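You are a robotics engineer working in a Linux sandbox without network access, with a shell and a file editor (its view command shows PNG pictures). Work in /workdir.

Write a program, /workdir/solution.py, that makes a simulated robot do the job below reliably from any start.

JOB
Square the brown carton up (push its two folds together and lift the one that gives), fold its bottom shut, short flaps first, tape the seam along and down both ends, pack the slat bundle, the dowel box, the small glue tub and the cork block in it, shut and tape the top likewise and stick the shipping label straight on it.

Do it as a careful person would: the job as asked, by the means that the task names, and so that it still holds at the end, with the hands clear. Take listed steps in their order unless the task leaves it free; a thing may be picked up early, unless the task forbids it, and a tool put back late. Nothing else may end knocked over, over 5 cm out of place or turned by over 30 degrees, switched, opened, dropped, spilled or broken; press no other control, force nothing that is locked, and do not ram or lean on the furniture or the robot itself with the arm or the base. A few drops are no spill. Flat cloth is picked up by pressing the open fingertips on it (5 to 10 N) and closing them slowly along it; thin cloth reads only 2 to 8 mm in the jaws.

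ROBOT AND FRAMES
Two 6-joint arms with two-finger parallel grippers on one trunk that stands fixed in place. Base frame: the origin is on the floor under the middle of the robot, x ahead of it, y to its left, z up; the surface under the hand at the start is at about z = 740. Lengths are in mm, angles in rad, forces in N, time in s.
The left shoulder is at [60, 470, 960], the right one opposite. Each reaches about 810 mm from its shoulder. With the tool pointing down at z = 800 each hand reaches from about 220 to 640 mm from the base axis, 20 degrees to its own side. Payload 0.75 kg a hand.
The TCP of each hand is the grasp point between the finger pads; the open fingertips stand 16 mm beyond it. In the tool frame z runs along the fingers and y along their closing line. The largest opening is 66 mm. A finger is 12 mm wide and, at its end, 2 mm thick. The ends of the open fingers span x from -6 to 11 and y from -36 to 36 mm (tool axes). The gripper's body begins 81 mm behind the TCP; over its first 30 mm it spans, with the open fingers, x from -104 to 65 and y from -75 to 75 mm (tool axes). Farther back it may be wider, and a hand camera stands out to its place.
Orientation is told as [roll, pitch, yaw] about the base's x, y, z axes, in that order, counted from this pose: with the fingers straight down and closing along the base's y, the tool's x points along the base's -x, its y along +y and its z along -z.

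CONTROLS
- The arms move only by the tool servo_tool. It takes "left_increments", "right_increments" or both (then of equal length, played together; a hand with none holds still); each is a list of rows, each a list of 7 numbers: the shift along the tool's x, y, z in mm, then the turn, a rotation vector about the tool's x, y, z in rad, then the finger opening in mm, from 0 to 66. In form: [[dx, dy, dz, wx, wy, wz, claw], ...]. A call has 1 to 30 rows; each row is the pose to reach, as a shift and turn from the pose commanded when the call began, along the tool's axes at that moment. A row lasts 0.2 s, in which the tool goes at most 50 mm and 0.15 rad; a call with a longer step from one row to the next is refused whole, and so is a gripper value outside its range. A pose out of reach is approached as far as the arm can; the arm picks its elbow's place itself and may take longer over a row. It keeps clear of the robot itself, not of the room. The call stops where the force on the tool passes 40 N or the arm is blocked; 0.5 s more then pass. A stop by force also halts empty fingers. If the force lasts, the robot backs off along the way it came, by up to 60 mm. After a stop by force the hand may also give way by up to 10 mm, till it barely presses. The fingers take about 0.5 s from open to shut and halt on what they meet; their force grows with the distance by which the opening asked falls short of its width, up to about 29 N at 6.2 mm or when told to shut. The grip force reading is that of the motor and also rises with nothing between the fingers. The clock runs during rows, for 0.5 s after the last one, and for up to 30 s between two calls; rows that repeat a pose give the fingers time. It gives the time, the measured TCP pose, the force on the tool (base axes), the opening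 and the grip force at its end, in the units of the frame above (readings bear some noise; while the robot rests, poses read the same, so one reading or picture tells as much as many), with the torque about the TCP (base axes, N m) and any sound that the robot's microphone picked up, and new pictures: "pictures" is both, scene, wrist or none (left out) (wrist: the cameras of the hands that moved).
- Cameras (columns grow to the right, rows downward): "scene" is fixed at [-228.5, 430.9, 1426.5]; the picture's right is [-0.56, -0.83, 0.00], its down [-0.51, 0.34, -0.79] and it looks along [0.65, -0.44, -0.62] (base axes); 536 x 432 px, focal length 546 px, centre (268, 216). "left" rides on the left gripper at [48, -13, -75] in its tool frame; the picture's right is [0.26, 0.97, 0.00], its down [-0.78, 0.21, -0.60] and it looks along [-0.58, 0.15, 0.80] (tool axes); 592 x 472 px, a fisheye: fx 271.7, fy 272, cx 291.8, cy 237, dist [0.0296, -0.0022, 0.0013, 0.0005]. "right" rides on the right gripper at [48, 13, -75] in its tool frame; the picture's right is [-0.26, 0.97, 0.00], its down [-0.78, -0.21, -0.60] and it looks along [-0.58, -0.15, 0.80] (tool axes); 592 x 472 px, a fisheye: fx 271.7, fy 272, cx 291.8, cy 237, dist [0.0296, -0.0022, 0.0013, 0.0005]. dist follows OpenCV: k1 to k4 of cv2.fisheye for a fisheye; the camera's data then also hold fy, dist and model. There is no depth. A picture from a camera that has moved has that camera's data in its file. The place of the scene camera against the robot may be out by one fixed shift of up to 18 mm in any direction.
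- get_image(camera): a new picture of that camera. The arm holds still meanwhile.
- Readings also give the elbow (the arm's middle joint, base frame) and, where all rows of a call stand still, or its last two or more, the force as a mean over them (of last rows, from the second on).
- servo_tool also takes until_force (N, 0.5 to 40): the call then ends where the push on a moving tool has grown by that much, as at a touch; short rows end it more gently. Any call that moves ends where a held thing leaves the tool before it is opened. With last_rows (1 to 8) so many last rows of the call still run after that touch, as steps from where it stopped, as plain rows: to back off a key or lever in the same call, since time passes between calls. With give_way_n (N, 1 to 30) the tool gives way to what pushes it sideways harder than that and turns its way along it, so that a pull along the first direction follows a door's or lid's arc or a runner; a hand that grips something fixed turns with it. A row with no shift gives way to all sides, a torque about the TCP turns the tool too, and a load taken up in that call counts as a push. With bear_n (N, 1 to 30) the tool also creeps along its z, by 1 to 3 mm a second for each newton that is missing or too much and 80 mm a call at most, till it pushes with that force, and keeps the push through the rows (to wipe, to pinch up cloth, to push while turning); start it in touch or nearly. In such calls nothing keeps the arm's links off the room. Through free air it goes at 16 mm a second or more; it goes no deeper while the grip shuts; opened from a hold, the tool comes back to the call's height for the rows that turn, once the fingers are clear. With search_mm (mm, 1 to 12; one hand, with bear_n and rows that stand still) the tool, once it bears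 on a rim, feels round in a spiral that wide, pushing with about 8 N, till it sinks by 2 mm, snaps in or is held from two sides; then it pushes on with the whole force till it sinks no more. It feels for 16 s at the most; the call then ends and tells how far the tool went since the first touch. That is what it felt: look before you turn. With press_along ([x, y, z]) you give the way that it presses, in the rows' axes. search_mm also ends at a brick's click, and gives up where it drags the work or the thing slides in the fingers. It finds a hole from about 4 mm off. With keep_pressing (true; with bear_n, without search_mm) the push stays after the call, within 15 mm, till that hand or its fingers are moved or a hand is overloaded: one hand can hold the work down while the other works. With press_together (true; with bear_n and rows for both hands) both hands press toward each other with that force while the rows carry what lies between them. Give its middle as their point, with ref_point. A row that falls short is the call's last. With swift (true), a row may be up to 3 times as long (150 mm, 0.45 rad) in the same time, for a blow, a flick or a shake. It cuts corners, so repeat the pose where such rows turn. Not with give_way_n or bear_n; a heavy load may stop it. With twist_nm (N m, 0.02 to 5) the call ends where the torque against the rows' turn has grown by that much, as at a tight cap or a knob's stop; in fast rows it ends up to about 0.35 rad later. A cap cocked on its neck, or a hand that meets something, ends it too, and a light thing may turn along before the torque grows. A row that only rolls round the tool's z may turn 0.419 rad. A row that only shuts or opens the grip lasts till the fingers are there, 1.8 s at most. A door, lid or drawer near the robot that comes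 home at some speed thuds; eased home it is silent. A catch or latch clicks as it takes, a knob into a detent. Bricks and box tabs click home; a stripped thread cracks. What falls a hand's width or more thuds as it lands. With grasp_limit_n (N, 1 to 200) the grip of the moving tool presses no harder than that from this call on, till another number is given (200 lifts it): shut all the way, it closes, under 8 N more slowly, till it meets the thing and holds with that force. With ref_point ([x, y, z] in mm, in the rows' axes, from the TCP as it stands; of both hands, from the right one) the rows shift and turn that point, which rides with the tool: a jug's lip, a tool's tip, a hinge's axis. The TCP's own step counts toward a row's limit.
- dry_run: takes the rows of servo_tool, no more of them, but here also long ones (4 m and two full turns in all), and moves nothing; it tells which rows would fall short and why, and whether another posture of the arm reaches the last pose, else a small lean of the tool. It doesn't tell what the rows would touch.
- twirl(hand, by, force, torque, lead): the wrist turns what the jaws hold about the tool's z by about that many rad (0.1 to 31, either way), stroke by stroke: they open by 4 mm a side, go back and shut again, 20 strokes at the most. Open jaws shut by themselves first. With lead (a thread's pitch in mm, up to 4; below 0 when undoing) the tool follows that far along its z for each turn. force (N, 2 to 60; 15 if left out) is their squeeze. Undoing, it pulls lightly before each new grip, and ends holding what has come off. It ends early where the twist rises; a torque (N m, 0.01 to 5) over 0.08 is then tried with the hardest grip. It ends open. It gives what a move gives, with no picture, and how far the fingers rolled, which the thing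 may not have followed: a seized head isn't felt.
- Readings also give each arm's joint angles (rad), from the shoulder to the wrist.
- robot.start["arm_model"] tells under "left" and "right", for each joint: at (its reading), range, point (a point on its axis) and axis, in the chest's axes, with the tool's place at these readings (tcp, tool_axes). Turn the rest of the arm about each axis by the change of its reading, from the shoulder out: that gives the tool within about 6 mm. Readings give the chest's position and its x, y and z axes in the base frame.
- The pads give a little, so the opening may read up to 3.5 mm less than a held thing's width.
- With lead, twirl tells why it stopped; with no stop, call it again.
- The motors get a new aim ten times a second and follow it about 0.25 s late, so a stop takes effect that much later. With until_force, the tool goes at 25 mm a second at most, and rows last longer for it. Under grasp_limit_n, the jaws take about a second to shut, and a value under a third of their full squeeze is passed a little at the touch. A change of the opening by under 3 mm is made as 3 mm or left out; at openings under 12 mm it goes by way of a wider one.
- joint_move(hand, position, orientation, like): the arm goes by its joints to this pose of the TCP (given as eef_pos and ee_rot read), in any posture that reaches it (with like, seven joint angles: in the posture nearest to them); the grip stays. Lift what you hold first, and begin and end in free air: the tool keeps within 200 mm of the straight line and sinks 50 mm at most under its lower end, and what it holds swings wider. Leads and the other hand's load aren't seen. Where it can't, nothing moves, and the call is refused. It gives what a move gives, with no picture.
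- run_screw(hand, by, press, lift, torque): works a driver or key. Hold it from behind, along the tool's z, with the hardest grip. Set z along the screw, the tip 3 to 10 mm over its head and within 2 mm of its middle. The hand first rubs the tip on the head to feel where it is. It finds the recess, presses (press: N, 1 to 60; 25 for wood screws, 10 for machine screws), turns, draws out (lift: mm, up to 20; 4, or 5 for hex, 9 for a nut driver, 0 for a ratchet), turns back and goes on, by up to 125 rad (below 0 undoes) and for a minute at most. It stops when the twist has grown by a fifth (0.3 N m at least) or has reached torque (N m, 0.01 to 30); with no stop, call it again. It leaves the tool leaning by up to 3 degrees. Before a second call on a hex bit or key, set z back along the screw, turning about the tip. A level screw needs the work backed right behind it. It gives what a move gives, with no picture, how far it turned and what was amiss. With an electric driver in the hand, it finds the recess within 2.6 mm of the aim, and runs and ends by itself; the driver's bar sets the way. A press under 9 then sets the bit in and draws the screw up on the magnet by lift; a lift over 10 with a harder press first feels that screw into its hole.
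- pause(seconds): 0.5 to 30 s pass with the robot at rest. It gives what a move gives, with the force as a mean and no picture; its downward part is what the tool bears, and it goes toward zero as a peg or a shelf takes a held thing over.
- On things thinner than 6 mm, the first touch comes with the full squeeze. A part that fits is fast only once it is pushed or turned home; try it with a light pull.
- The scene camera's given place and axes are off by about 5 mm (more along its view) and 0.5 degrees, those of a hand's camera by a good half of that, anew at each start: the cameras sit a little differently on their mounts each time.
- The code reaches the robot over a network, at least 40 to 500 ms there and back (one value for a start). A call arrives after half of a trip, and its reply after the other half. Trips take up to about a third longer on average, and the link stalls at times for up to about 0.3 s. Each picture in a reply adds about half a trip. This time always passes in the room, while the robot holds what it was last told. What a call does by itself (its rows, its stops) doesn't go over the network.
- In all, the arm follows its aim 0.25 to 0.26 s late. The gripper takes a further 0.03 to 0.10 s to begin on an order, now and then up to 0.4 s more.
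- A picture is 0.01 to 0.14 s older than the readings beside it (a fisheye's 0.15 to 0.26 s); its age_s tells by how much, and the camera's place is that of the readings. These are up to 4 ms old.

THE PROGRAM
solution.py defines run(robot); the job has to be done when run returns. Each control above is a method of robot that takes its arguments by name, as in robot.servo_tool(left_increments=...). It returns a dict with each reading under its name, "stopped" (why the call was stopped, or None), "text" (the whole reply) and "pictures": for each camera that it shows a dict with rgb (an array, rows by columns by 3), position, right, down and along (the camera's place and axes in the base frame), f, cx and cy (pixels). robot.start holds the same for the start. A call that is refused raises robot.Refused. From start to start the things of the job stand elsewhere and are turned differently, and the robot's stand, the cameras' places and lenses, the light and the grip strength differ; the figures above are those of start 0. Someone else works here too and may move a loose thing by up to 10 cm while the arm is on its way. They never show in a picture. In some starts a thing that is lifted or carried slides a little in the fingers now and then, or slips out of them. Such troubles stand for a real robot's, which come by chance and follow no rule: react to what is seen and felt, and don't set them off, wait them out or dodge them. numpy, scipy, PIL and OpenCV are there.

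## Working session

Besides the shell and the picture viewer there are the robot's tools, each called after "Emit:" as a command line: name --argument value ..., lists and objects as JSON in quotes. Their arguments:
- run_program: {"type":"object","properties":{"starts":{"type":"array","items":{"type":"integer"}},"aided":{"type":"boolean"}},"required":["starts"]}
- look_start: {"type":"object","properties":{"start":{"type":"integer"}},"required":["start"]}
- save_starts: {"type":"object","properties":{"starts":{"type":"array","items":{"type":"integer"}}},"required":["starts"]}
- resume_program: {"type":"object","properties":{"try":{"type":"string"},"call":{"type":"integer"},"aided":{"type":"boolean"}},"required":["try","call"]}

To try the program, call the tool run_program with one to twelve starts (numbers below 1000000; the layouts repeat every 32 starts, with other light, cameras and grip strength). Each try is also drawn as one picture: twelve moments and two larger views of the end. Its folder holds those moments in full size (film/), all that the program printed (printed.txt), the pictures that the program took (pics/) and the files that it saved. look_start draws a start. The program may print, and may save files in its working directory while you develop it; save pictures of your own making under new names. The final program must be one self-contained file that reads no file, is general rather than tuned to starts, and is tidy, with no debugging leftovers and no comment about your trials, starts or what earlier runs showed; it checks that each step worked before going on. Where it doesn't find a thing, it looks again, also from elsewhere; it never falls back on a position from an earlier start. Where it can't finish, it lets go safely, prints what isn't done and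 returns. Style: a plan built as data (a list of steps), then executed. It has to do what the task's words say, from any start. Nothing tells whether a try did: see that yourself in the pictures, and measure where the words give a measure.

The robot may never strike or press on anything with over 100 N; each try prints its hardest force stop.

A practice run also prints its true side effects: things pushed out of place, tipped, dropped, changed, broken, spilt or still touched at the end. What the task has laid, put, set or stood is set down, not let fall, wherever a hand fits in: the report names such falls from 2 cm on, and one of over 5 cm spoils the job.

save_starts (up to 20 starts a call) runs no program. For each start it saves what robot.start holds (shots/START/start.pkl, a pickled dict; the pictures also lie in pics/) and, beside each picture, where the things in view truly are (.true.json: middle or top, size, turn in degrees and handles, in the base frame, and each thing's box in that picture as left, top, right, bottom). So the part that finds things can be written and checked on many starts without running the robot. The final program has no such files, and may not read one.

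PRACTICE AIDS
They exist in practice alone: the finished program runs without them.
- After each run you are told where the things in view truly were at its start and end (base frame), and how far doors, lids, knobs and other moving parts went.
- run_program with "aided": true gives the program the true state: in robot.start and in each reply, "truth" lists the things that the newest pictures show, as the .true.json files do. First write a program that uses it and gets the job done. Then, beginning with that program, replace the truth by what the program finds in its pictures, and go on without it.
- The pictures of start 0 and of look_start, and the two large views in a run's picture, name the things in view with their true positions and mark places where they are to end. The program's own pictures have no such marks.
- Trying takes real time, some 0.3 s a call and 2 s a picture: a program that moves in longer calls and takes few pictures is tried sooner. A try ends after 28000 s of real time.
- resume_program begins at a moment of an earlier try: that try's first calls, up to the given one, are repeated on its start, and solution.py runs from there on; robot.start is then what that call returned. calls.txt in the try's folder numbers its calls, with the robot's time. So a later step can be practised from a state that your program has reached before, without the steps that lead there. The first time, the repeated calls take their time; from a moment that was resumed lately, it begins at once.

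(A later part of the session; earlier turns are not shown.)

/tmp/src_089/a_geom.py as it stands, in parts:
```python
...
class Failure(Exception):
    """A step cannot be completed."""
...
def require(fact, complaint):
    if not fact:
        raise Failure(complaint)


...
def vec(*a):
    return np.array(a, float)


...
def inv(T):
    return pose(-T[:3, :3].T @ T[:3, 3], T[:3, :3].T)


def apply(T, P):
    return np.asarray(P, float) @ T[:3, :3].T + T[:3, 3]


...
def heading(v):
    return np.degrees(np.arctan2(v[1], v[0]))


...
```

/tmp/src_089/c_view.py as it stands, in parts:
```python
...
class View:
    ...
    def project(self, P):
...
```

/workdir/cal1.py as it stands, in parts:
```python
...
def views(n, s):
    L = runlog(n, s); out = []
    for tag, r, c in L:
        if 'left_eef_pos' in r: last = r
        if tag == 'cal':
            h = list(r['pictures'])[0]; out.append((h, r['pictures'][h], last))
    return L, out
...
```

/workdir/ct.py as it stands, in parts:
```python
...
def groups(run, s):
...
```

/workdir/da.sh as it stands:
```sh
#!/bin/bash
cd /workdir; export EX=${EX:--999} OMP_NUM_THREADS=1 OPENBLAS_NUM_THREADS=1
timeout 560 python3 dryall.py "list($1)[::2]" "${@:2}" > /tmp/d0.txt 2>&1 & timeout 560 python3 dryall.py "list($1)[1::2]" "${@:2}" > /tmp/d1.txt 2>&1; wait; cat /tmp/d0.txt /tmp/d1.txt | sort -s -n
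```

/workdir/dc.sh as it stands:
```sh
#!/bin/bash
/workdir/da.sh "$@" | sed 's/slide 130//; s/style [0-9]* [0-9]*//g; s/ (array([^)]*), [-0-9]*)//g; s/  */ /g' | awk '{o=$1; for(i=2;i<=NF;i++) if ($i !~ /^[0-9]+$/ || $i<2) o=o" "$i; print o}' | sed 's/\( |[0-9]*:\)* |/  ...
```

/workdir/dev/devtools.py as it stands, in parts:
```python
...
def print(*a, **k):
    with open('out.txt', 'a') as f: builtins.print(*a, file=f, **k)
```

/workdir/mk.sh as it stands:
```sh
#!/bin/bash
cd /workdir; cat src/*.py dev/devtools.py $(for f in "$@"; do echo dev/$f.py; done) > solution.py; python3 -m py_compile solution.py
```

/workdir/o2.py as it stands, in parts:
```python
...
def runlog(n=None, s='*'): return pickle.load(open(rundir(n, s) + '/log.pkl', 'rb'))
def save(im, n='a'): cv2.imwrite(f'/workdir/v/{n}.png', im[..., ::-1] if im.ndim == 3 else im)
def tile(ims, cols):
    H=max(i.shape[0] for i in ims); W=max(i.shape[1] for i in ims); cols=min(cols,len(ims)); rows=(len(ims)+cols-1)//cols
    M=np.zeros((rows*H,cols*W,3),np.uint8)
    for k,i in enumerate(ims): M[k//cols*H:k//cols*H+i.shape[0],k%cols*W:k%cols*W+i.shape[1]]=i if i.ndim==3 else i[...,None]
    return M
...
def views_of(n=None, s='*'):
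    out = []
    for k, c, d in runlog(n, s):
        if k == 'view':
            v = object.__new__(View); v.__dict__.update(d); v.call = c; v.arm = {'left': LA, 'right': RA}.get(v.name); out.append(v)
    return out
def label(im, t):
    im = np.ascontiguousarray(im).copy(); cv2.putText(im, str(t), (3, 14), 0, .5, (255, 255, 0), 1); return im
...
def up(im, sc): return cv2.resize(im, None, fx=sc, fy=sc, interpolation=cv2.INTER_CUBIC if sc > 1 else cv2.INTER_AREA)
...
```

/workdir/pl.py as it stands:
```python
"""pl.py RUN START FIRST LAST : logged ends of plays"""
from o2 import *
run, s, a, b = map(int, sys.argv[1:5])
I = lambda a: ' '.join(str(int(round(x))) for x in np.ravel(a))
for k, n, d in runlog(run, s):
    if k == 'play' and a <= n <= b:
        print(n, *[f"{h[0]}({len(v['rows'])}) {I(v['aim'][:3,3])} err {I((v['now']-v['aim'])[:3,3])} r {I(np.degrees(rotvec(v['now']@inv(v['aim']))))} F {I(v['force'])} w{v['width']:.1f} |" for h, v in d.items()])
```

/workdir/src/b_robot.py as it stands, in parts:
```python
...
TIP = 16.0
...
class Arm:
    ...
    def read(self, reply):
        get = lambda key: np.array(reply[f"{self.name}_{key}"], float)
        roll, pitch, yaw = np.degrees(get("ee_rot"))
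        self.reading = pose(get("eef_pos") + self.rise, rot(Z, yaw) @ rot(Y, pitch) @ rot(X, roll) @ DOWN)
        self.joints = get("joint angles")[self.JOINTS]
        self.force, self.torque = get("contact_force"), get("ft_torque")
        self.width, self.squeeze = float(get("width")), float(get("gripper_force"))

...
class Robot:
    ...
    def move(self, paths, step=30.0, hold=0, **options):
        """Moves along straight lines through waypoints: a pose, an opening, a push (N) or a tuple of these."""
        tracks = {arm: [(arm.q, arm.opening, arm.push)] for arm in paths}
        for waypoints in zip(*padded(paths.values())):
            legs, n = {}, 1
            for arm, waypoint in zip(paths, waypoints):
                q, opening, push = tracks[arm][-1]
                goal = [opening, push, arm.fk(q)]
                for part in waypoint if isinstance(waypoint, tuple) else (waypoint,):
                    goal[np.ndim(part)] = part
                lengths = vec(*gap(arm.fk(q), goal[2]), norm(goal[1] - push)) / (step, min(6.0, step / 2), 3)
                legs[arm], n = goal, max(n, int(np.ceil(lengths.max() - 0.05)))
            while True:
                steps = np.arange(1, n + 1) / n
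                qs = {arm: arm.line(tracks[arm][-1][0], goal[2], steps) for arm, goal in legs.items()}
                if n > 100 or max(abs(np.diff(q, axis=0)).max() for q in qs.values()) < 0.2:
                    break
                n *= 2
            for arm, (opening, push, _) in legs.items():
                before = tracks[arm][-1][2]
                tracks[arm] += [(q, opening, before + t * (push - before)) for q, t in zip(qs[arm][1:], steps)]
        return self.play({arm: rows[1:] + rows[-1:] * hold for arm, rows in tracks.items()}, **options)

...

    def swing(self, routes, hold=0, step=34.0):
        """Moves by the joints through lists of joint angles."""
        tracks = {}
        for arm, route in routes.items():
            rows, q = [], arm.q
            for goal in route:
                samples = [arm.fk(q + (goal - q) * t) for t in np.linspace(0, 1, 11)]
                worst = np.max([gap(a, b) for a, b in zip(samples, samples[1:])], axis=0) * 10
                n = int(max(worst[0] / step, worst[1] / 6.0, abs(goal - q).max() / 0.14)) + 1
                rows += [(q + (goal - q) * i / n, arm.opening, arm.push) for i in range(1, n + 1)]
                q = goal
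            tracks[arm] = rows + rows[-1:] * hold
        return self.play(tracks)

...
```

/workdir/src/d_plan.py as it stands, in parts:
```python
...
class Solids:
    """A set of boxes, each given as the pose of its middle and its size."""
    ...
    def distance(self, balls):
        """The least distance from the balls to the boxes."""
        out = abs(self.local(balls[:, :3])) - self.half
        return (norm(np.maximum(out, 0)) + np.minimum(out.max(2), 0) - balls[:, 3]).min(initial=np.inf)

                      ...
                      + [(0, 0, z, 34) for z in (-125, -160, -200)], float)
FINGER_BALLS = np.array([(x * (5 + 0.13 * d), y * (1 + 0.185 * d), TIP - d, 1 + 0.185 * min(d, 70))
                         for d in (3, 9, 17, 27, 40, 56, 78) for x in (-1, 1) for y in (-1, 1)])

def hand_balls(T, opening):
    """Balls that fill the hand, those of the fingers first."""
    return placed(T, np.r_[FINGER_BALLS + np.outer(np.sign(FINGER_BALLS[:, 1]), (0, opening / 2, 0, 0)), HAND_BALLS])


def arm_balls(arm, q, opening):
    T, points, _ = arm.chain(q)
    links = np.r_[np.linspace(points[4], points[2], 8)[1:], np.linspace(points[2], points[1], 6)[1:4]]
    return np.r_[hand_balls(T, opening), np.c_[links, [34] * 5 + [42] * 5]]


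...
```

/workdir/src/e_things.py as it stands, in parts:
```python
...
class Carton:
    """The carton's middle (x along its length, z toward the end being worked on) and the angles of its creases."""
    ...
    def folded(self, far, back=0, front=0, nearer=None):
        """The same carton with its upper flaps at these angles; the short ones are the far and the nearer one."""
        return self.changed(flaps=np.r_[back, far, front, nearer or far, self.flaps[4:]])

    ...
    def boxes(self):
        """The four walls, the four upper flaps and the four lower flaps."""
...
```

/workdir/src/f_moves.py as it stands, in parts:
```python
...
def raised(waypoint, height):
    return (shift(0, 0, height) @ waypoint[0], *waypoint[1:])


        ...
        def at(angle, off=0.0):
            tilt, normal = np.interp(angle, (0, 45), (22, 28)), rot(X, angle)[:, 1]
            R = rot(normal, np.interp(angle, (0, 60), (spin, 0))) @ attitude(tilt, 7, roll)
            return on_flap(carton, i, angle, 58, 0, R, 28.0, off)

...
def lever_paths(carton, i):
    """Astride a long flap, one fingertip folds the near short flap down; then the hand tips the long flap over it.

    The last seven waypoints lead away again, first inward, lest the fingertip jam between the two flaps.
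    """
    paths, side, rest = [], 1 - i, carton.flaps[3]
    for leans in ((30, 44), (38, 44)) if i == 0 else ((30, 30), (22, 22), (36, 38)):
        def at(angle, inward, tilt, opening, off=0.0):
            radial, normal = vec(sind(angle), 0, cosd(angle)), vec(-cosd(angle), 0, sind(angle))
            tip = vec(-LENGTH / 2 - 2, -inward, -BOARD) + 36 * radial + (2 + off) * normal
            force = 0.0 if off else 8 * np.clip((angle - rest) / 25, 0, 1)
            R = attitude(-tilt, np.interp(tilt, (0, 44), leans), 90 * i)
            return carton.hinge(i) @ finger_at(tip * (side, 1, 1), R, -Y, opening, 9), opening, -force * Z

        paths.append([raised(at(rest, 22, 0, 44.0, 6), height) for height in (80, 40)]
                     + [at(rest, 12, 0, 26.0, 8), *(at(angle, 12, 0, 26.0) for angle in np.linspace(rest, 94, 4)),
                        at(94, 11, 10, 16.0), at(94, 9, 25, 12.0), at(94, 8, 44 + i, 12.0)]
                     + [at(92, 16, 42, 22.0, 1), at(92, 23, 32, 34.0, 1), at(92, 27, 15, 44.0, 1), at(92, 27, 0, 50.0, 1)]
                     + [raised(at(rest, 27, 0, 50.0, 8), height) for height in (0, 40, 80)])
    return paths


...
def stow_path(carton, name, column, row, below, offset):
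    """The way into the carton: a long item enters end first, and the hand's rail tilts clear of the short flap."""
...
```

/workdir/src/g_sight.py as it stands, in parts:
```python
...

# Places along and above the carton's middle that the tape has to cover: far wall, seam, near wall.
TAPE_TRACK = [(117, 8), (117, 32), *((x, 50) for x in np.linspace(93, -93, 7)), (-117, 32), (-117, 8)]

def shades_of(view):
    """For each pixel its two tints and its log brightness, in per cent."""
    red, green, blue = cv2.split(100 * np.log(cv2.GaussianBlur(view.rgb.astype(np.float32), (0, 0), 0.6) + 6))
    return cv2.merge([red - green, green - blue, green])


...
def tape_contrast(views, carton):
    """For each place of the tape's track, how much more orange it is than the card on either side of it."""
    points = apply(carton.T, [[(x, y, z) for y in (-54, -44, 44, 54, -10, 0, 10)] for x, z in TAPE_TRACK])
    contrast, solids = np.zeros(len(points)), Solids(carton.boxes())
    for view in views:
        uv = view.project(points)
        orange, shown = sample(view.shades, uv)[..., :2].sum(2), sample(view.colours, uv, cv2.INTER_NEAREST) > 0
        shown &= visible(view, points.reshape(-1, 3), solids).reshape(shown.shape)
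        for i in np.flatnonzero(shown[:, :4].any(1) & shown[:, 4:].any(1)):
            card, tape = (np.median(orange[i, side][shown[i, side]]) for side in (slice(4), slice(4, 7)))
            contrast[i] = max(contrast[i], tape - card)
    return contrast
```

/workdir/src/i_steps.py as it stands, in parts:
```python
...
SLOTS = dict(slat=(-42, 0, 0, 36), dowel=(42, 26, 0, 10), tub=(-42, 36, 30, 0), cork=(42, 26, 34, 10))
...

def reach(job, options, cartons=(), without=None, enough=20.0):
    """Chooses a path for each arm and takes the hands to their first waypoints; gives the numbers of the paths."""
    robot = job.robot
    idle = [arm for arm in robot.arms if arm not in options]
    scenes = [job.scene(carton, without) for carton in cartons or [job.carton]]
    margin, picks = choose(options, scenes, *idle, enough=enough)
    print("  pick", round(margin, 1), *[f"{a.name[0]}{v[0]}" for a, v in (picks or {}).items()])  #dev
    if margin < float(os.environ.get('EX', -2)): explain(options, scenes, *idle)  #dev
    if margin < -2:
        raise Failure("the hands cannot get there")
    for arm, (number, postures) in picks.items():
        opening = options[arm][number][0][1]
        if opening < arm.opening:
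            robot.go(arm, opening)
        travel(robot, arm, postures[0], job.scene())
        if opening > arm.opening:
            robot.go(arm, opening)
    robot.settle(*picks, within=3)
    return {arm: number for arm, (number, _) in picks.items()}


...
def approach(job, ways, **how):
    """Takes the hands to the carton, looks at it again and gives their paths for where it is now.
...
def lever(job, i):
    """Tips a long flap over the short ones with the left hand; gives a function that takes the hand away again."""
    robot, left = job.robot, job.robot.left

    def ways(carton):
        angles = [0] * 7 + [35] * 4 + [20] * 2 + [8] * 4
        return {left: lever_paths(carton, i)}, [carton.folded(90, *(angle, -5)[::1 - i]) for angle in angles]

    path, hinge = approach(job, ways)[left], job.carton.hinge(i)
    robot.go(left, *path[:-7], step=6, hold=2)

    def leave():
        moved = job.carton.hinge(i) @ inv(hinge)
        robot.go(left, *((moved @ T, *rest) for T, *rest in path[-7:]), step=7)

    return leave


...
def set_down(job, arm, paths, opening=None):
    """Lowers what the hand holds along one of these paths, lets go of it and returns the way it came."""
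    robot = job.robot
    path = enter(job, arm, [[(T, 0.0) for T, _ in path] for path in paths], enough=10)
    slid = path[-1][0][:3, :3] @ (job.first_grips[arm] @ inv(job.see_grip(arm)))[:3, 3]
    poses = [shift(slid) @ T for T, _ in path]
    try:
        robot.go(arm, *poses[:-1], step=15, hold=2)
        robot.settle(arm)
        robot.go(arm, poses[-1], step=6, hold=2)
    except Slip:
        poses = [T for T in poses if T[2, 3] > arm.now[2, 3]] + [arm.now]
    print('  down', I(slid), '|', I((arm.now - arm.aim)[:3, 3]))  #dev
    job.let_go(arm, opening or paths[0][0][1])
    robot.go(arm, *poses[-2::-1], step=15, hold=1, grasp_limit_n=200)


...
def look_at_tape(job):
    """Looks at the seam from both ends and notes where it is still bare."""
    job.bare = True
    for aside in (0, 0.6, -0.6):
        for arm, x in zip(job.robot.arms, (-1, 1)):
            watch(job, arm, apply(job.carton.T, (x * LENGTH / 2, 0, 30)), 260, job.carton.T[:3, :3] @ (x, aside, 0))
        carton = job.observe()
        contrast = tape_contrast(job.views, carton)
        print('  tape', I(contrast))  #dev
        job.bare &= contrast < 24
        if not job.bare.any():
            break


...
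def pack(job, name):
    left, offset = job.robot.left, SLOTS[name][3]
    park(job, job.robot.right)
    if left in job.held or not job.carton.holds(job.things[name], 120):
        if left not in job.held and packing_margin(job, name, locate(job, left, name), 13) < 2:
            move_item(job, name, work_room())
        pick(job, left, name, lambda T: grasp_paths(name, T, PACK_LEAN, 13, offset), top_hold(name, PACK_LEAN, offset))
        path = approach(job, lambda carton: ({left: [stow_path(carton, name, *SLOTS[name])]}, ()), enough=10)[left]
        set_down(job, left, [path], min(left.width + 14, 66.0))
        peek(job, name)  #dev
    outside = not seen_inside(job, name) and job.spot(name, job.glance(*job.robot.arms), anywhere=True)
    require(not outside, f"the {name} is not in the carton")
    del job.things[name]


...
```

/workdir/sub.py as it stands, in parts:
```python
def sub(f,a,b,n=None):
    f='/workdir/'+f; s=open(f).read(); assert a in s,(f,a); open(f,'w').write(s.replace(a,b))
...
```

View /workdir/v/a.png

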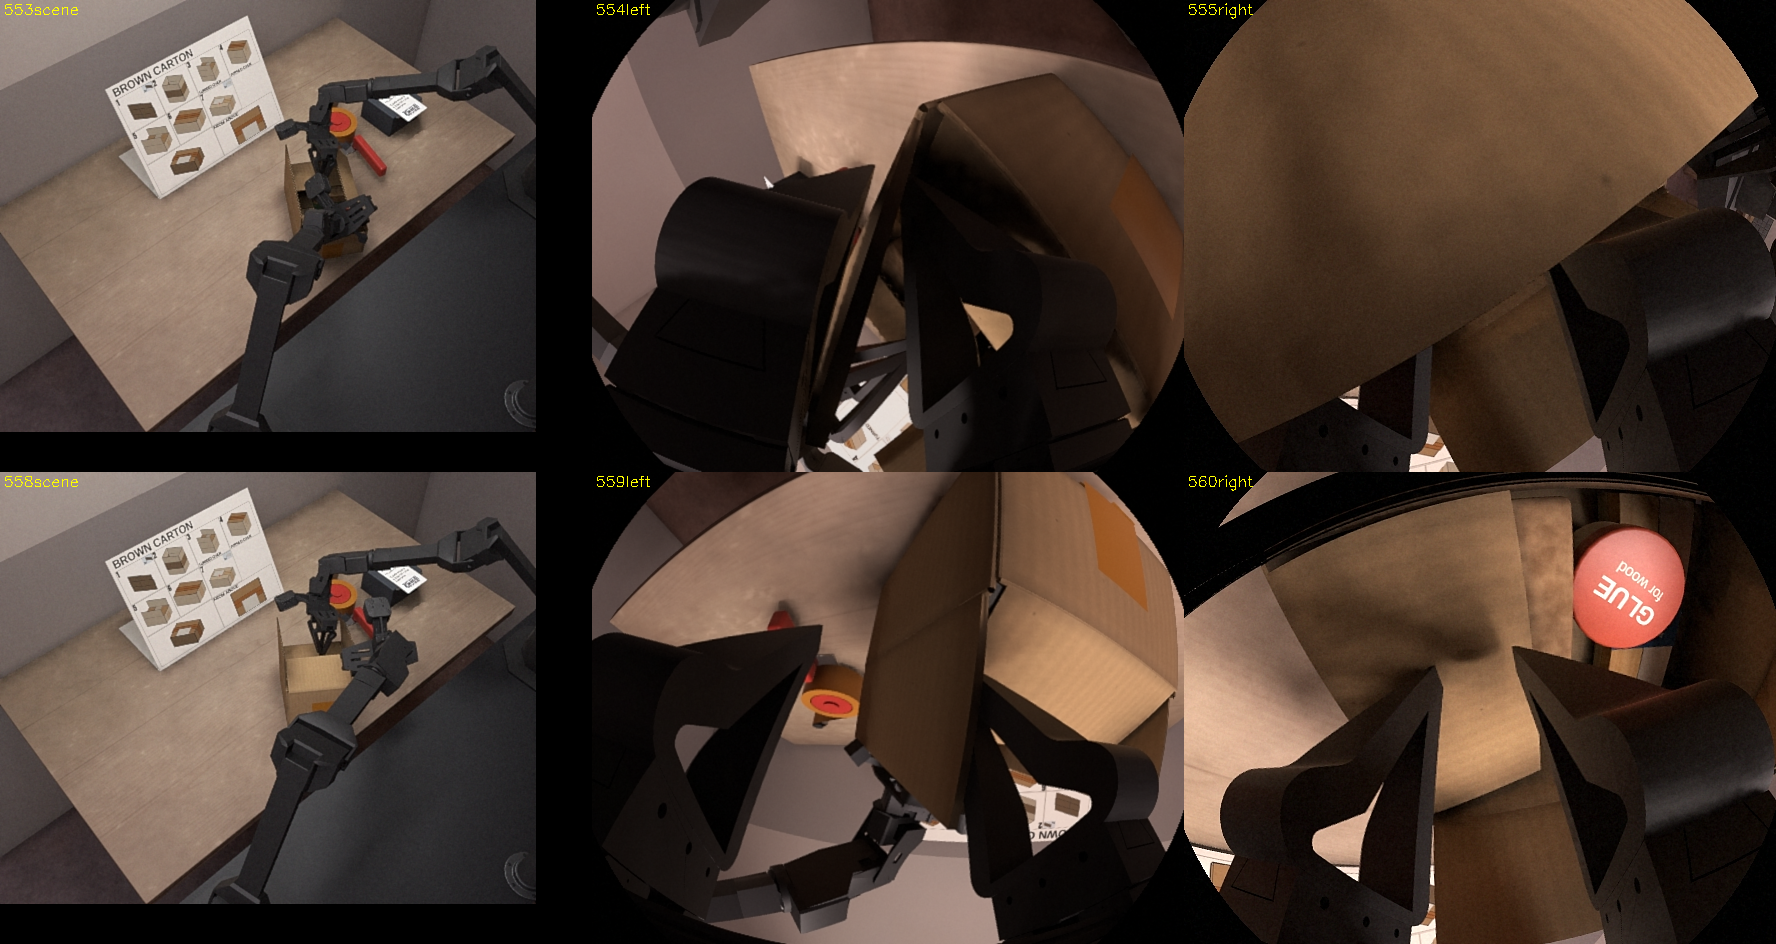

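```bash
cd /workdir && cat > /tmp/s2.py <<'E'
from o2 import *
I = lambda a: ' '.join(str(int(round(x))) for x in np.ravel(a))
for s in range(40,48):
    L = runlog(91, s); o=[]
    for j,(k, n, d) in enumerate(L):
        if k == 'play' and list(d)==['left'] and len(d['left']['rows'])>35 and 10<d['left']['width']<15:
            v=d['left']; c=next(x[2] for x in L[j:] if x[0]=='carton'); C=Carton(**c['got'])
            tips=[apply(inv(C.T)@v['now'],(9,sg*v['width']/2,TIP)) for sg in (1,-1)]; t=min(tips,key=lambda t:abs(t[1]))
            o.append(f"#{n} {'back' if t[1]>0 else 'front'} err {I((v['now']-v['aim'])[:3,3]@C.T[:3,:3])} inward {76.75-abs(t[1]):.1f} z {t[2]-42:.1f} flap {I(C.flaps[[0,2]])}")
    print(s,' | '.join(o))
E
./py /tmp/s2.py; ./py pl.py 91 45 340 353; grep -n -B6 REFUSED runs/091_start45/out.txt | cut -c1-150
```

```text
40 #119 back err 2 6 0 inward 1.9 z -0.4 flap 34 -3
41 #171 back err 2 4 3 inward 1.0 z 3.1 flap 32 -1 | #546 front err -5 -3 0 inward 0.3 z -0.1 flap 0 38 | #565 back err 0 8 2 inward 1.5 z 3.7 flap 33 17
42 #144 back err 4 3 4 inward 1.8 z 3.5 flap 32 -3 | #468 front err -4 -3 -2 inward 1.3 z -0.9 flap 1 38 | #484 back err 1 7 0 inward 1.3 z -0.2 flap 34 6
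43 #168 back err 2 4 2 inward 1.6 z 1.5 flap 33 -3 | #525 front err -4 -3 -3 inward 1.7 z -3.0 flap 1 38 | #542 back err 5 8 4 inward 1.2 z 4.1 flap 32 14
44 #119 back err 0 4 2 inward 0.7 z 1.8 flap 33 -3 | #516 front err -5 -3 -4 inward 2.0 z -2.0 flap 0 37 | #534 back err 3 7 1 inward 1.7 z 3.0 flap 34 15
45 #185 back err 2 5 0 inward 0.0 z 0.1 flap 33 -4 | #533 front err -4 -3 -4 inward 1.6 z -3.6 flap 1 40 | #549 back err 4 6 1 inward 1.1 z 0.7 flap 32 7
46 #121 back err 2 4 4 inward 3.2 z 3.5 flap 32 -3 | #485 front err -2 -4 -3 inward 0.4 z -1.9 flap 1 38 | #502 back err -1 5 0 inward 2.6 z 1.3 flap 34 8
47 #158 back err 2 4 4 inward 1.2 z 3.9 flap 31 -3 | #551 front err -6 -5 -3 inward 0.6 z -4.0 flap 0 38
340 l(16) 610 210 844 err 1 1 -2 r 0 0 0 F -13 4 0 w0.0 |
341 l(1) 610 210 844 err 2 0 -2 r 0 0 0 F 2 0 2 w65.7 |
344 l(6) 610 210 796 err -2 0 -2 r 0 0 0 F 0 1 3 w65.7 |
345 l(2) 610 210 796 err 0 -1 -1 r 0 0 0 F -8 2 2 w65.7 |
346 l(5) 610 210 768 err 0 0 0 r 0 0 0 F -12 3 3 w65.7 |
347 l(7) 610 210 768 err 1 -1 0 r 0 0 0 F 7 -1 4 w45.4 |
348 l(9) 610 210 843 err 0 0 -1 r 0 0 0 F 1 0 -5 w45.4 |
349 l(24) 600 186 1454 err 1 -1 0 r 0 0 0 F 3 -1 -2 w45.4 |
351 l(5) 541 350 1557 err 0 -1 -2 r 0 0 0 F 1 0 -3 w45.4 |
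353 l(1) 540 349 1555 err -1 1 1 r 0 0 0 F 3 -2 3 w45.4 | r(1) 373 -423 1020 err 2 3 8 r 1 -2 0 F 1 0 0 w31.7 |
109-  L#335 slat 87 0.66 609 240 755 y-89 e 0 0 0 y1
110-  L#337 slat 86 0.65 609 240 755 y-89 e 0 0 0 y1
111-  pick 10.0 l0
112-  L#343 slat 54 0.59 609 239 754 y-90 e 0 -1 -1 y1
113-  grip slat 45.4 22.7 [ 0.8 -1.2  0.3]
114-  pick -0.1 l0
115:  REFUSED 351 servo_tool row 1 steps farther than a row can; nothing moved 0
```

```bash
cd /workdir && grep -n -B2 "tape 24" runs/091_start45/out.txt | cut -c1-150; grep -A6 "L#355" runs/091_start46/out.txt | cut -c1-150; cat ct.py
```

```text
99-  pick 19.6 r11
100-  C#309 369 0.61 392 -65 861 y-33 c88 [90 90 90 90] e0.4
101:  tape 24 28 77 77 76 77 78 77 79 93 90
  L#355 tub 16 0.64 503 407 757 y-169 e -3 -13 0 y-0
  L#357 tub 14 0.60 503 407 757 y-169 e -2 -13 0 y-0
  pick 10.0 l0
  L#364 tub 43 0.81 505 419 755 y-170 e 0 -1 -2 y-0
  grip tub 53.7 8.6 [0.4 1.6 1. ]
  pick 5.7 l0
  C#375 237 0.62 387 28 789 y-25 c93 [0 0 1 1] e1.7
from o2 import *
def groups(run, s):
    L = runlog(run, s); vs = {v.call: v for v in views_of(run, s)}
    for v in vs.values():
        if getattr(v, 'robot_balls', None) is None:
            b = [arm_balls(a, *v.hands[a.name][1:]) for a in (LA, RA)]; T, _, w = v.hands['right']
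            v.robot_balls = np.concatenate(b + [placed(T @ inv(GUN_HOLD), GUN_BALLS)] * int(20 < w < 25 and v.step in ('tape_seam', 'put_back', 'take_gun', 'return_gun', 'make_room')))
    groups.views = vs
    for k, n, d in L:
        if k == 'carton':
            yield n, d, lambda n=n, d=d: [classify(vs[c], d['tints'][vs[c].name]) for c in (n - 2, n - 1, n)]
def crop(v, c, cs=(), size=330):
    uv = v.project(c.T[:3, 3] + 20 * Z).astype(int); r = 100 if v.arm is None else 220; im = up(v.rgb, 2)
    for k, col in zip(cs, ((0, 255, 0), (255, 0, 255))):
        for T, s in k.boxes()[4:8]: draw_box(im, v, T, s, col, 2)
    uv = np.clip(uv, r, np.array(v.rgb.shape[1::-1]) - r)
    return cv2.resize(cv2.getRectSubPix(im, (4 * r, 4 * r), tuple(map(float, 2 * uv))), (size, size), interpolation=cv2.INTER_AREA)
```

```bash
cd /workdir && rm -rf /tmp/src_091 && cp -r src /tmp/src_091 && cat sub.py && cat > /tmp/e1.py <<'E'
from sub import *
sub('f_moves', '''    The last seven waypoints lead away again, first inward, lest the fingertip jam between the two flaps.
    """
    paths, side, rest = [], 1 - i, carton.flaps[3]
''', '''    The last six waypoints lead away again. Where the short flap follows the fingertip up, the hand stays tilted
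    meanwhile, since an upright finger would jam between the two flaps.
    """
    paths, side, rest = [], 1 - i, carton.flaps[3]
    tilts = (42, 32, 15, 0, 0, 0) if i == 0 else (46, 46, 46, 46, 30, 0)
''')
sub('f_moves', '''at(94, 8, 44 + i, 12.0)]
                     + [at(92, 16, 42, 22.0, 1), at(92, 23, 32, 34.0, 1), at(92, 27, 15, 44.0, 1), at(92, 27, 0, 50.0, 1)]
                     + [raised(at(rest, 27, 0, 50.0, 8), height) for height in (0, 40, 80)])''', '''at(94, 8, 44 + i, 12.0)]
                     + [at(*stage, 1) for stage in zip((92, 84, 72), (8, 11, 18), tilts, (26.0, 40.0, 50.0))]
                     + [raised(at(rest, 30, tilt, 50.0, 8), height) for tilt, height in zip(tilts[3:], (0, 30, 80))])''')
sub('i_steps', 'path[:-7]', 'path[:-6]')
sub('i_steps', 'path[-7:]', 'path[-6:]')
sub('b_robot', 'min(6.0, step / 2)', 'min(5.0, step / 2)')
sub('b_robot', 'def swing(self, routes, hold=0, step=34.0):', 'def swing(self, routes, hold=0):')
sub('b_robot', 'worst[0] / step, worst[1] / 6.0,', 'worst[0] / 30, worst[1] / 5,')
sub('i_steps', 'def reach(job, options, cartons=(), without=None, enough=20.0):', 'def reach(job, options, cartons=(), without=None, enough=20.0, least=-2.0):')
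sub('i_steps', '''    if margin < -2:
        raise Failure("the hands cannot get there")
''', '''    require(margin > least, "the hands cannot get there")
''')
sub('i_steps', '''        path = approach(job, lambda carton: ({left: [stow_path(carton, name, *SLOTS[name])]}, ()), enough=10)[left]
''', '''        path = approach(job, lambda carton: ({left: [stow_path(carton, name, *SLOTS[name])]}, ()), least=-8)[left]
''')
sub('i_steps', '''for path in paths], enough=10)
    slid''', '''for path in paths], enough=10, least=-8)
    slid''')
E
./py /tmp/e1.py && ./mk.sh rep y1 && V=1 ./da.sh '[15,8]' 3,9 | cut -c1-900 | head -30
rm -f v/a.png; cat > /tmp/s1.py <<'E'
from o2 import *
a=[label(v.rgb,f'{s} {v.call}') for s,c in ((45,309),(47,285),(40,275)) for v in views_of(91,s) if v.call==c]
save(tile(a,3))
E
./py /tmp/s1.py
```

```text
def sub(f,a,b,n=None):
    f='/workdir/'+f; s=open(f).read(); assert a in s,(f,a); open(f,'w').write(s.replace(a,b))
def cut(f,a,b,new):
    """replace from the start of a up to (not including) b; b None = end of file"""
    f='/workdir/'+f; s=open(f).read(); i=s.index(a); j=s.index(b,i+1) if b else len(s); open(f,'w').write(s[:i]+new+s[j:])Traceback (most recent call last):
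  File "/tmp/e1.py", line 2, in <module>
    sub('f_moves', '''    The last seven waypoints lead away again, first inward, lest the fingertip jam between the two flaps.
    ~~~^^^^^^^^^^^^^^^^^^^^^^^^^^^^^^^^^^^^^^^^^^^^^^^^^^^^^^^^^^^^^^^^^^^^^^^^^^^^^^^^^^^^^^^^^^^^^^^^^^^^^^^^^^^^^^^^^^^^^^^^
        """
        ^^^
    ...<5 lines>...
        tilts = (42, 32, 15, 0, 0, 0) if i == 0 else (46, 46, 46, 46, 30, 0)
        ^^^^^^^^^^^^^^^^^^^^^^^^^^^^^^^^^^^^^^^^^^^^^^^^^^^^^^^^^^^^^^^^^^^^
    ''')
    ^^^^
  File "/workdir/sub.py", line 2, in sub
    f='/workdir/'+f; s=open(f).read(); assert a in s,(f,a); open(f,'w').write(s.replace(a,b))
                       ~~~~^^^
FileNotFoundError: [Errno 2] No such file or directory: '/workdir/f_moves'
```

View /workdir/v/a.png

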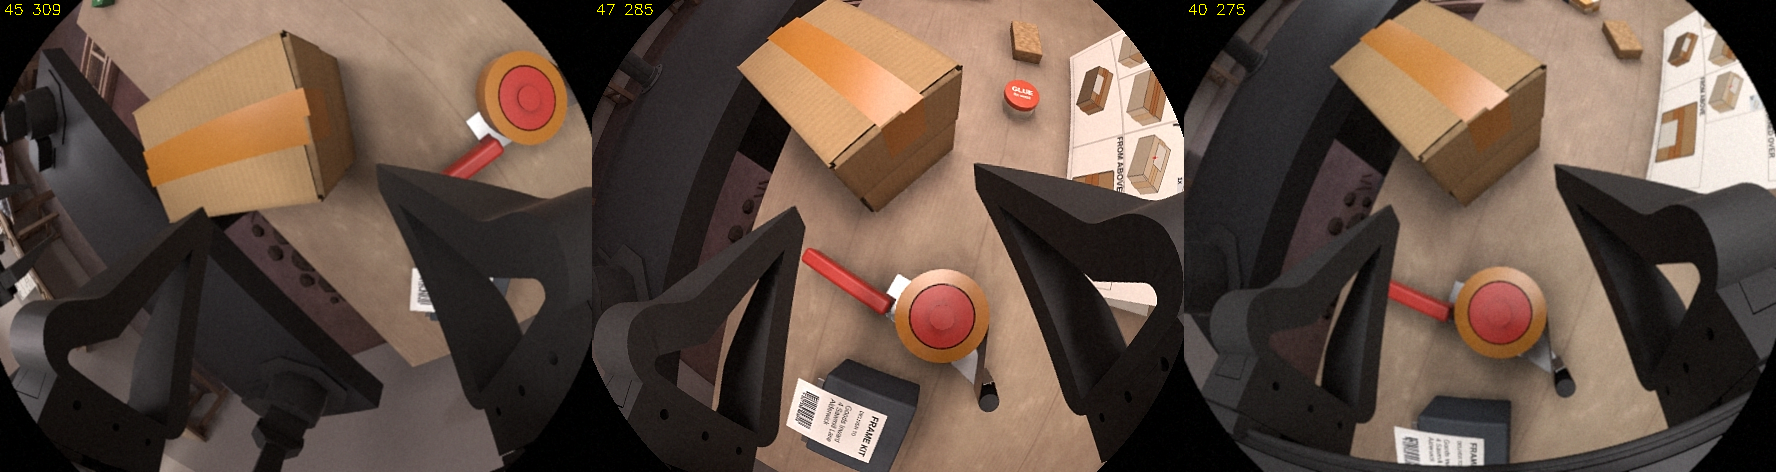

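```bash
cd /workdir && cat > sub.py <<'E'
def _p(f): return '/workdir/' + (f if '.' in f else f'src/{f}.py')
def sub(f,a,b,n=None):
    f=_p(f); s=open(f).read(); assert a in s,(f,a); open(f,'w').write(s.replace(a,b))
def cut(f,a,b,new):
    """replace from the start of a up to (not including) b; b None = end of file"""
    f=_p(f); s=open(f).read(); i=s.index(a); j=s.index(b,i+1) if b else len(s); open(f,'w').write(s[:i]+new+s[j:])
E
./py /tmp/e1.py && ./mk.sh rep y1 && ./da.sh '[15,8]' 3,9 | cut -c1-900 | head -30
cat > /tmp/s3.py <<'E'
from ct import *
import o2
I = lambda a: ' '.join(str(int(round(x))) for x in np.ravel(a))
o2.TAPE_TRACK[:] = [(117,-30),(117,-20),(117,-10),(117,0),(117,8),(117,14),(117,32),(-117,32),(-117,14),(-117,8),(-117,0),(-117,-10),(-117,-20),(-117,-30)]
for s in range(40,48):
    for n,d,vs in groups(91,s):
        if groups.views[n].step=='check_tape': print(s,n,I(tape_contrast(vs(),Carton(**d['got']).folded(90,90,90))))
E
./py /tmp/s3.py
```

```text
8 |3: 6 16 18 15 7 20 20 10 20 19 |9: 20 6 5 16 20 20 7 20 20 10 20 20
15 |3: 6 16 18 15 7 20 20 8 20 19 |9: 20 6 5 16 20 20 7 20 20 8 20 20
40 275 2 0 8 37 40 39 44 96 96 95 94 19 1 0
41 312 2 5 5 50 51 52 55 83 76 74 73 3 0 0
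41 702 59 50 54 60 59 58 57 73 75 73 69 69 65 77
42 268 1 3 7 43 39 45 48 79 73 72 69 18 0 1
42 612 46 46 53 54 58 57 58 68 69 68 66 65 62 60
43 304 2 2 2 42 46 47 50 92 94 97 81 12 0 0
43 679 55 46 53 53 53 56 55 90 80 79 77 73 74 78
44 250 1 0 4 46 45 45 49 82 82 84 83 9 0 0
44 663 57 51 48 62 61 57 56 81 79 76 71 70 71 71
45 309 1 0 7 21 24 27 28 93 90 90 96 32 2 1
45 683 49 44 49 49 49 47 48 87 76 73 69 68 69 66
46 251 3 0 11 34 40 37 43 82 84 82 81 10 0 0
46 631 48 39 45 49 50 49 49 75 75 71 71 69 69 73
47 285 2 1 11 33 36 33 40 76 76 78 72 22 0 0
```

```bash
cd /workdir && cat > /tmp/e2.py <<'E'
from sub import *
cut('g_sight', '# Places along and above', '\n\n\ndef shades_of', '''# Places along and above the carton's middle that the tape has to cover, with the least contrast that it shows there.
TAPE_TRACK = np.array([(117, 14, 14), (117, 33, 14), *((x, 50, 32) for x in np.linspace(93, -93, 7)),
                       (-117, 33, 14), (-117, 14, 14)])''')
sub('g_sight', 'for x, z in TAPE_TRACK]', 'for x, z, _ in TAPE_TRACK]')
sub('i_steps', 'job.bare &= contrast < 24', 'job.bare &= contrast < TAPE_TRACK[:, 2]')
E
./py /tmp/e2.py && echo 'STOP = 10; TRIES = 1
PLAN[9] = (PLAN[9][0], PLAN[9][1][:6])' > dev/y4.py && ./mk.sh rep y4
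```

```text
(no output)
```

Emit:
resume_program --try "091_start47" --call 544 --aided true

```text
start 47: the program ran to its end; ended at 1250 s after 56 calls; force stops 1, the hardest at 40 N; side effects: pk carton back top is still touched; pk carton front top is still touched; picture: runs/092_start47/film.png
truly, at the start (base frame, mm): brown carton middle [433.0, 75.0, 742.0], turned -90.0 degrees; slat bundle middle [451.0, 364.0, 755.0], turned -178.0 degrees; brown carton inside top [393.0, 75.0, 818.0], turned -90.0 degrees; dowel box middle [431.0, 476.0, 757.0], turned 71.0 degrees; small glue tub middle [609.0, 54.0, 757.0], turned 3.0 degrees; cork block middle [610.0, 206.0, 754.0], turned 98.0 degrees; shipping label middle [493.0, -445.0, 815.0], turned -90.0 degrees; brown carton back bottom flap middle [349.0, -75.0, 751.0], turned to 0.0 degrees (shut 90.0, open 0.0); brown carton back wall middle [433.0, -75.0, 751.0], turned to 178.0 degrees (shut 90.0, open 0.0); brown carton left bottom flap middle [353.0, 110.0, 748.0], turned to 0.0 degrees (shut 90.0, open 0.0); brown carton front bottom flap middle [349.0, 75.0, 742.0], turned to 0.0 degrees (shut 90.0, open 0.0); brown carton back top flap middle [517.0, -75.0, 751.0], turned to 0.0 degrees (shut 90.0, open 0.0); brown carton left wall middle [433.0, 110.0, 748.0], turned to 2.0 degrees (shut 90.0, open 0.0); brown carton left top flap middle [513.0, 110.0, 748.0], turned to 0.0 degrees (shut 90.0, open 0.0); red tape gun middle [462.0, -291.0, 769.0], turned 10.0 degrees
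truly, at the end (base frame, mm): brown carton middle [351.0, -116.0, 787.0], turned 144.0 degrees; cork block middle [413.0, -98.0, 795.0], turned 53.0 degrees; shipping label middle [493.0, -445.0, 815.0], turned -90.0 degrees; brown carton right top flap middle [336.0, -9.0, 829.0], turned to 90.0 degrees (shut 90.0, open 0.0); brown carton right wall middle [304.0, 13.0, 787.0], turned to 88.5 degrees (shut 90.0, open 0.0); brown carton front top flap middle [373.0, -85.0, 833.0], turned to 90.3 degrees (shut 90.0, open 0.0); brown carton back top flap middle [416.0, -20.0, 833.0], turned to 90.3 degrees (shut 90.0, open 0.0); brown carton back wall middle [438.0, 11.0, 787.0], turned to 91.5 degrees (shut 90.0, open 0.0); brown carton left top flap middle [454.0, -97.0, 829.0], turned to 90.0 degrees (shut 90.0, open 0.0); red tape gun middle [533.0, -281.0, 769.0], turned -14.0 degrees; label feeder middle [519.0, -445.0, 777.0], turned -90.0 degrees
truly, parts that move: brown carton back bottom flap turns from 90 (shut) to 0 (open) degrees: 0 at the start, -6 to 90.3 on the way, 90 at the end; brown carton back wall turns from 90 (shut) to 0 (open) degrees: 178 at the start, 45 to 178 on the way, 91.5 at the end; brown carton left bottom flap turns from 90 (shut) to 0 (open) degrees: 0 at the start, 0 to 91.8 on the way, 89.7 at the end; brown carton front bottom flap turns from 90 (shut) to 0 (open) degrees: 0 at the start, -1.5 to 90.3 on the way, 90 at the end; brown carton back top flap turns from 90 (shut) to 0 (open) degrees: 0 at the start, -5.2 to 90.3 on the way, 90.3 at the end; brown carton left wall turns from 90 (shut) to 0 (open) degrees: 2 at the start, 2 to 135 on the way, 88.2 at the end; brown carton left top flap turns from 90 (shut) to 0 (open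) degrees: 0 at the start, 0 to 100.1 on the way, 90 at the end; brown carton right top flap turns from 90 (shut) to 0 (open) degrees: 55.1 at the start, 55.1 to 99.9 on the way, 90 at the end
```

```bash
cd /workdir; A=1 python3 f.py 92; ./py pl.py 92 47 550 558; A=1 python3 f.py 91 47 | sed 's/.*<dowel 380>//; s/<tub 477>.*//' | tail -1 | cut -c1-1500;  ./py pl.py 91 47 384 400; grep -E "^ *39[4-7]\b" runs/091_start47/calls.txt | cut -c1-250
```

```text
==092_start47
restored 091_start47/ck_1117.6_440.pkl 9.2 fold_short_flaps 0.0; pick 5.4 l0; C#549 258 0.66 392 -62 789 y-32 c92 0 99 0 56 e1.8; C#555 108 0.62 390 -59 789 y-34 c92 1 96 37 96 e3.7; C#559 219 0.66 394 -58 789 y-37 c92 0 100 17 76 e1.9; <tuck_front_flap 559>; pick 16.2 l0; C#564 195 0.64 395 -58 789 y-37 c92 0 100 17 75 e1.6; C#570 95 0.59 395 -58 788 y-37 c92 32 87 16 92 e0.8; pick 19.5 r1; C#579 100 0.64 394 -58 788 y-37 c92 33 87 17 92 e1.6; ! 580 row 11 left hand: the held thing left the tool; C#587 131 0.74 394 -57 788 y-37 c92 34 90 91 90 e1.3; <fold_front_flap 588>; pick 19.3 l0; C#594 233 0.70 394 -58 788 y-37 c91 16 91 91 89 e1.7; C#600 92 0.60 394 -57 788 y-37 c92 90 90 92 91 e1.4; <fold_back_flap 600>; ALL DONE 19
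551 l(48) 298 -74 847 err -8 -1 -3 r 1 -1 -1 F -2 -1 6 w13.2 |
556 l(29) 279 -71 958 err -2 -1 0 r 0 0 0 F -3 10 -1 w49.8 |
; L#382 tub 17 0.65 609 48 757 y-175 e -2 1 0 y0; L#384 tub 17 0.65 608 48 757 y-175 e -2 1 0 y0; style 50 0; spot tub 8.0 460., 390., 45; L#386 tub 17 0.65 609 48 757 y-175 e -2 1 0 y0; pick 6.4 l4; L#395 tub 24 0.70 609 47 757 y-175 e -1 0 0 y0; ! 396 row 4 left hand: the force on the tool passed its limit at 40 N the readings are from after the stop; stop #396 l 615 53 858 err 13.3 -4.8 13.5 -3.1 -1.7 1.8 F 5 -2 0 w 65.0 0.1; stop #396 r 376 -420 1023 err 3.7 2.5 5.1 0.8 -0.6 -0.4 F -0 -0 1 w 31.6 0.1; Trying to pack the glue tub: row 4 left hand: the force on the tool passed its limit at 40 N the readings are from after the stop; the commanded pose is now the measured one.; pick 20.0 l0; pick 20.0 r0; C#415 446 0.67 389 29 789 y-28 c92 0 -1 0 0 e1.4; L#418 feeder 17 0.49 486 -452 814 y-89 e -3 -2 -1 y2; L#418 tub 35 0.76 609 47 757 y-175 e -2 0 0 y0; L#418 cork 66 0.69 614 198 753 y-83 e 0 -1 -1 y0; L#418 gun 162 0.77 530 -285 770 y-14; <start_afresh 418>; L#421 tub 35 0.75 609 47 757 y-176 e -2 0 0 y0; L#423 tub 35 0.77 609 47 757 y-176 e -2 0 0 y0; style 50 0; spot tub 8.0 460., 390., 45; L#425 tub 34 0.75 608 47 757 y-176 e -2 0 0 y0; pick 7.3 l4; L#429 tub 28 0.75 610 47 757 y-176 e -1 0 0 y0; gr tub 52.9 7.6 1.7 -0.9 0.3; pick 10.0 l0; G#441 tub 26 0.65 d -2 -2 -3 r -0.5 3.9 0.1 w52.9 true 0 0 2; down 1 1 2 | 0 1 0; L#448 tub 35 0.75 458 390 756 y45 e 1 0 -1 y-0; L#450 tub 36 0.77 458 390 756 y45 e 1 0 -1 y-0; pick 10.0 l0; L#455 tub 27 0.70 458 390 756 y45 e 1 0 -1 
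387 l(8) 582 39 1008 err 0 1 2 r 0 0 0 F -8 5 0 w65.0 |
388 l(6) 602 58 844 err 0 -5 12 r -1 0 0 F 0 0 9 w65.0 |
389 l(1) 602 58 844 err 0 -5 11 r -1 0 0 F 0 0 8 w65.0 |
390 l(2) 602 58 844 err 0 -5 11 r -1 0 0 F -8 4 15 w65.0 |
391 l(2) 602 58 844 err 3 -3 12 r -1 -1 1 F 0 0 19 w65.0 |
392 l(2) 602 58 844 err 4 0 11 r -1 0 1 F -7 4 25 w65.0 |
393 l(2) 602 58 844 err 5 1 12 r -1 0 1 F -8 6 29 w65.0 |
399 l(1) 615 53 858 err 0 0 0 r 0 0 0 F 3 -2 -1 w65.0 | r(1) 376 -420 1023 err 0 0 0 r 0 0 0 F 1 -1 0 w31.6 |
400 l(3) 615 53 858 err 0 0 0 r 0 0 0 F 3 -1 -1 w65.0 |
394 852.5 s get_image
395 853.1 s get_image
396 854.9 s servo_tool
397 856.0 s joint_move
```

```bash
cd /workdir && rm -f v/a.png; cat > /tmp/s1.py <<'E'
from o2 import *
L=runlog(91,47); C=Carton(**[d for k,n,d in L if k=='carton' and n<394][-1]['got']); print(C.T[:3,3],heading(C.T[:,0]),C.corner,C.flaps)
C2=Carton(**[d for k,n,d in L if k=='carton' and n>394][0]['got']); print(C2.T[:3,3],heading(C2.T[:,0]),C2.corner,C2.flaps)
v=[d for k,n,d in L if k=='play' and n==389][0]['left']
B=arm_balls(LA,v['q'],65); S=Solids(C.boxes())
for d,i in sorted((S.distance(b[None]),i) for i,b in enumerate(B))[:5]: print(round(d,1),i,B[i].round(),apply(inv(v['now']),B[i,:3]).round())
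for i in (0,1):
    T,s=C.boxes()[4+i]; print(i,apply(inv(v['now'])@T,[s*(x,0,.5) for x in (-.5,0,.5)]).round())
vs=[x for x in views_of(91,47) if x.call in (394,395)]
im=up(vs[0].rgb,4); uv=vs[0].project(v['now'][:3,3])*4
save(tile([cv2.getRectSubPix(im,(800,700),(float(uv[0])+100,float(uv[1]))),vs[1].rgb],2))
E
./py /tmp/s1.py
```

```text
[386.77  31.01 788.71] -28.895102687644382 92.22113070302612 [ 1.12  0.29  0.33 -0.73 90.   90.   90.   90.  ]
[389.41  28.68 788.56] -28.265330272224933 91.99624662800024 [-0.48 -0.57 -0.14  0.14 90.   90.   90.   90.  ]
11.7 28 [514.  68. 927.  12.] [-15. -64. -93.]
12.6 35 [502.  83. 903.  12.] [ 15. -64. -93.]
13.4 24 [540.  57. 907.  14.] [-15. -48. -62.]
14.0 26 [529.  73. 884.  14.] [ 15. -48. -62.]
18.8 22 [543.  60. 872.  11.] [ 12. -44. -40.]
0 [[ 110. -170. -217.]
 [  49. -123. -143.]
 [ -13.  -76.  -69.]]
1 [[ -13.  -77.  -62.]
 [ -34. -141.  -35.]
 [ -55. -204.   -9.]]
```

View /workdir/v/a.png

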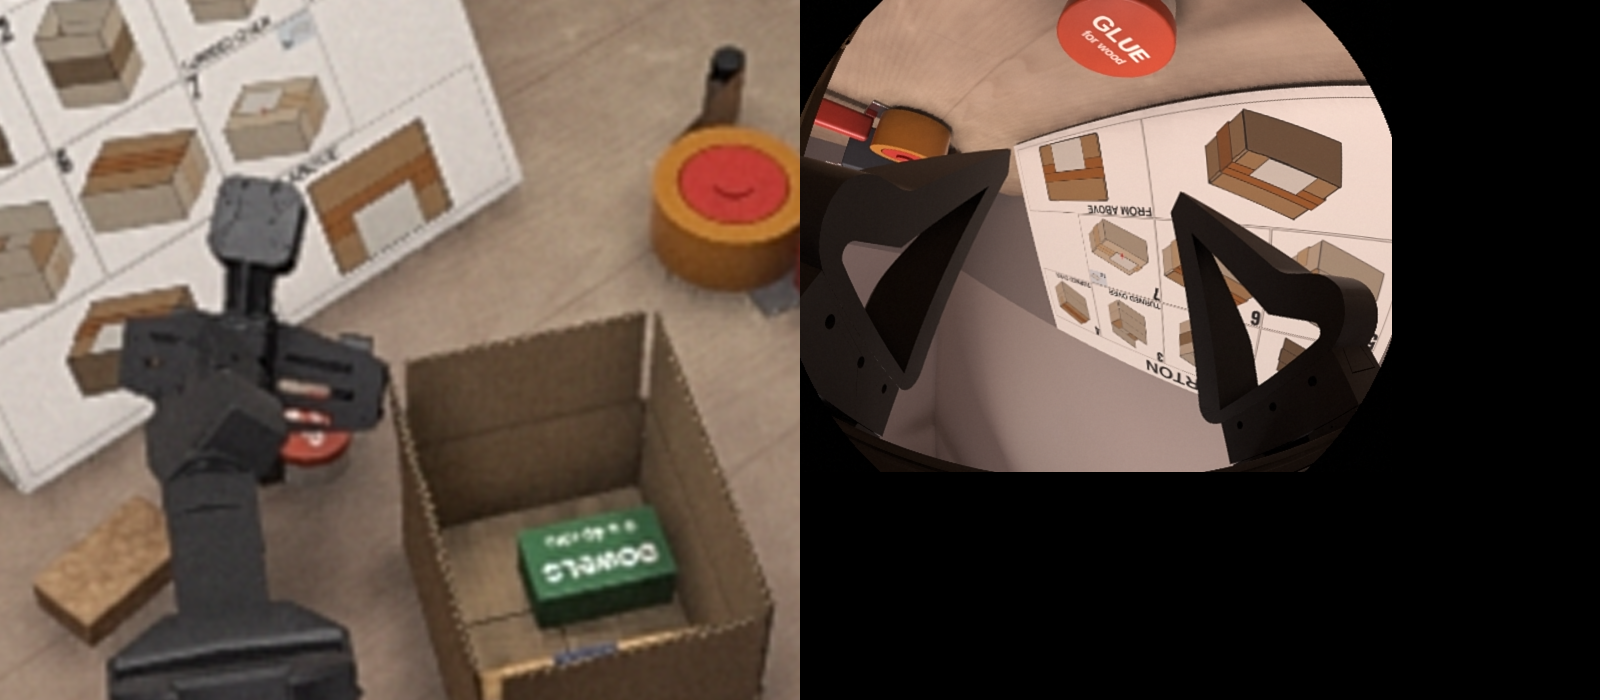

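```bash
cd /workdir && cat > /tmp/e3.py <<'E'
from sub import *
cut('d_plan', 'FINGER_BALLS = ', '\n\n\ndef hand_balls', '''FINGER = [*((5 + 0.13 * d, 1 + 0.185 * d, TIP - d, 1 + 0.185 * min(d, 70)) for d in (3, 9, 17, 27, 40, 56, 78)),
          (14, 31, -79, 12)]
FINGER_BALLS = np.concatenate([vec(*FINGER) * (x, y, 1, 1) for x in (-1, 1) for y in (-1, 1)])''')
E
./py /tmp/e3.py && ./mk.sh rep y1 && ./da.sh 'range(32)' > /tmp/da.txt 2>&1; grep -c . /tmp/da.txt; grep -E -- " -[0-9]|Try|CRASH|NOT" /tmp/da.txt | sed 's/ (array([^)]*), [-0-9]*)//g' | grep -E -- " -[0-9]|Try|CRASH|NOT" | cut -c1-400 | head; grep "^15 " /tmp/da.txt
```

```text
32
15 |1:   spot gun 9.7 (array([ 555., -290.]), -15) 7 10 |2:   slide 130 17 19 |3: 6 16 18 15 7 20 20 10 20 19 |4: 11 |5: 10 0 0 |6: 10 3 3 |7:   style 43 0   spot tub 8.0 (array([460., 390.]), 45) 6 10 10 6 6 |8: 10 4 4 |9: 20 6 5 16 20 20 7 20 20 8 20 20 |10: 10 20 14 19 |11: 20 18 |12: 7 9
```

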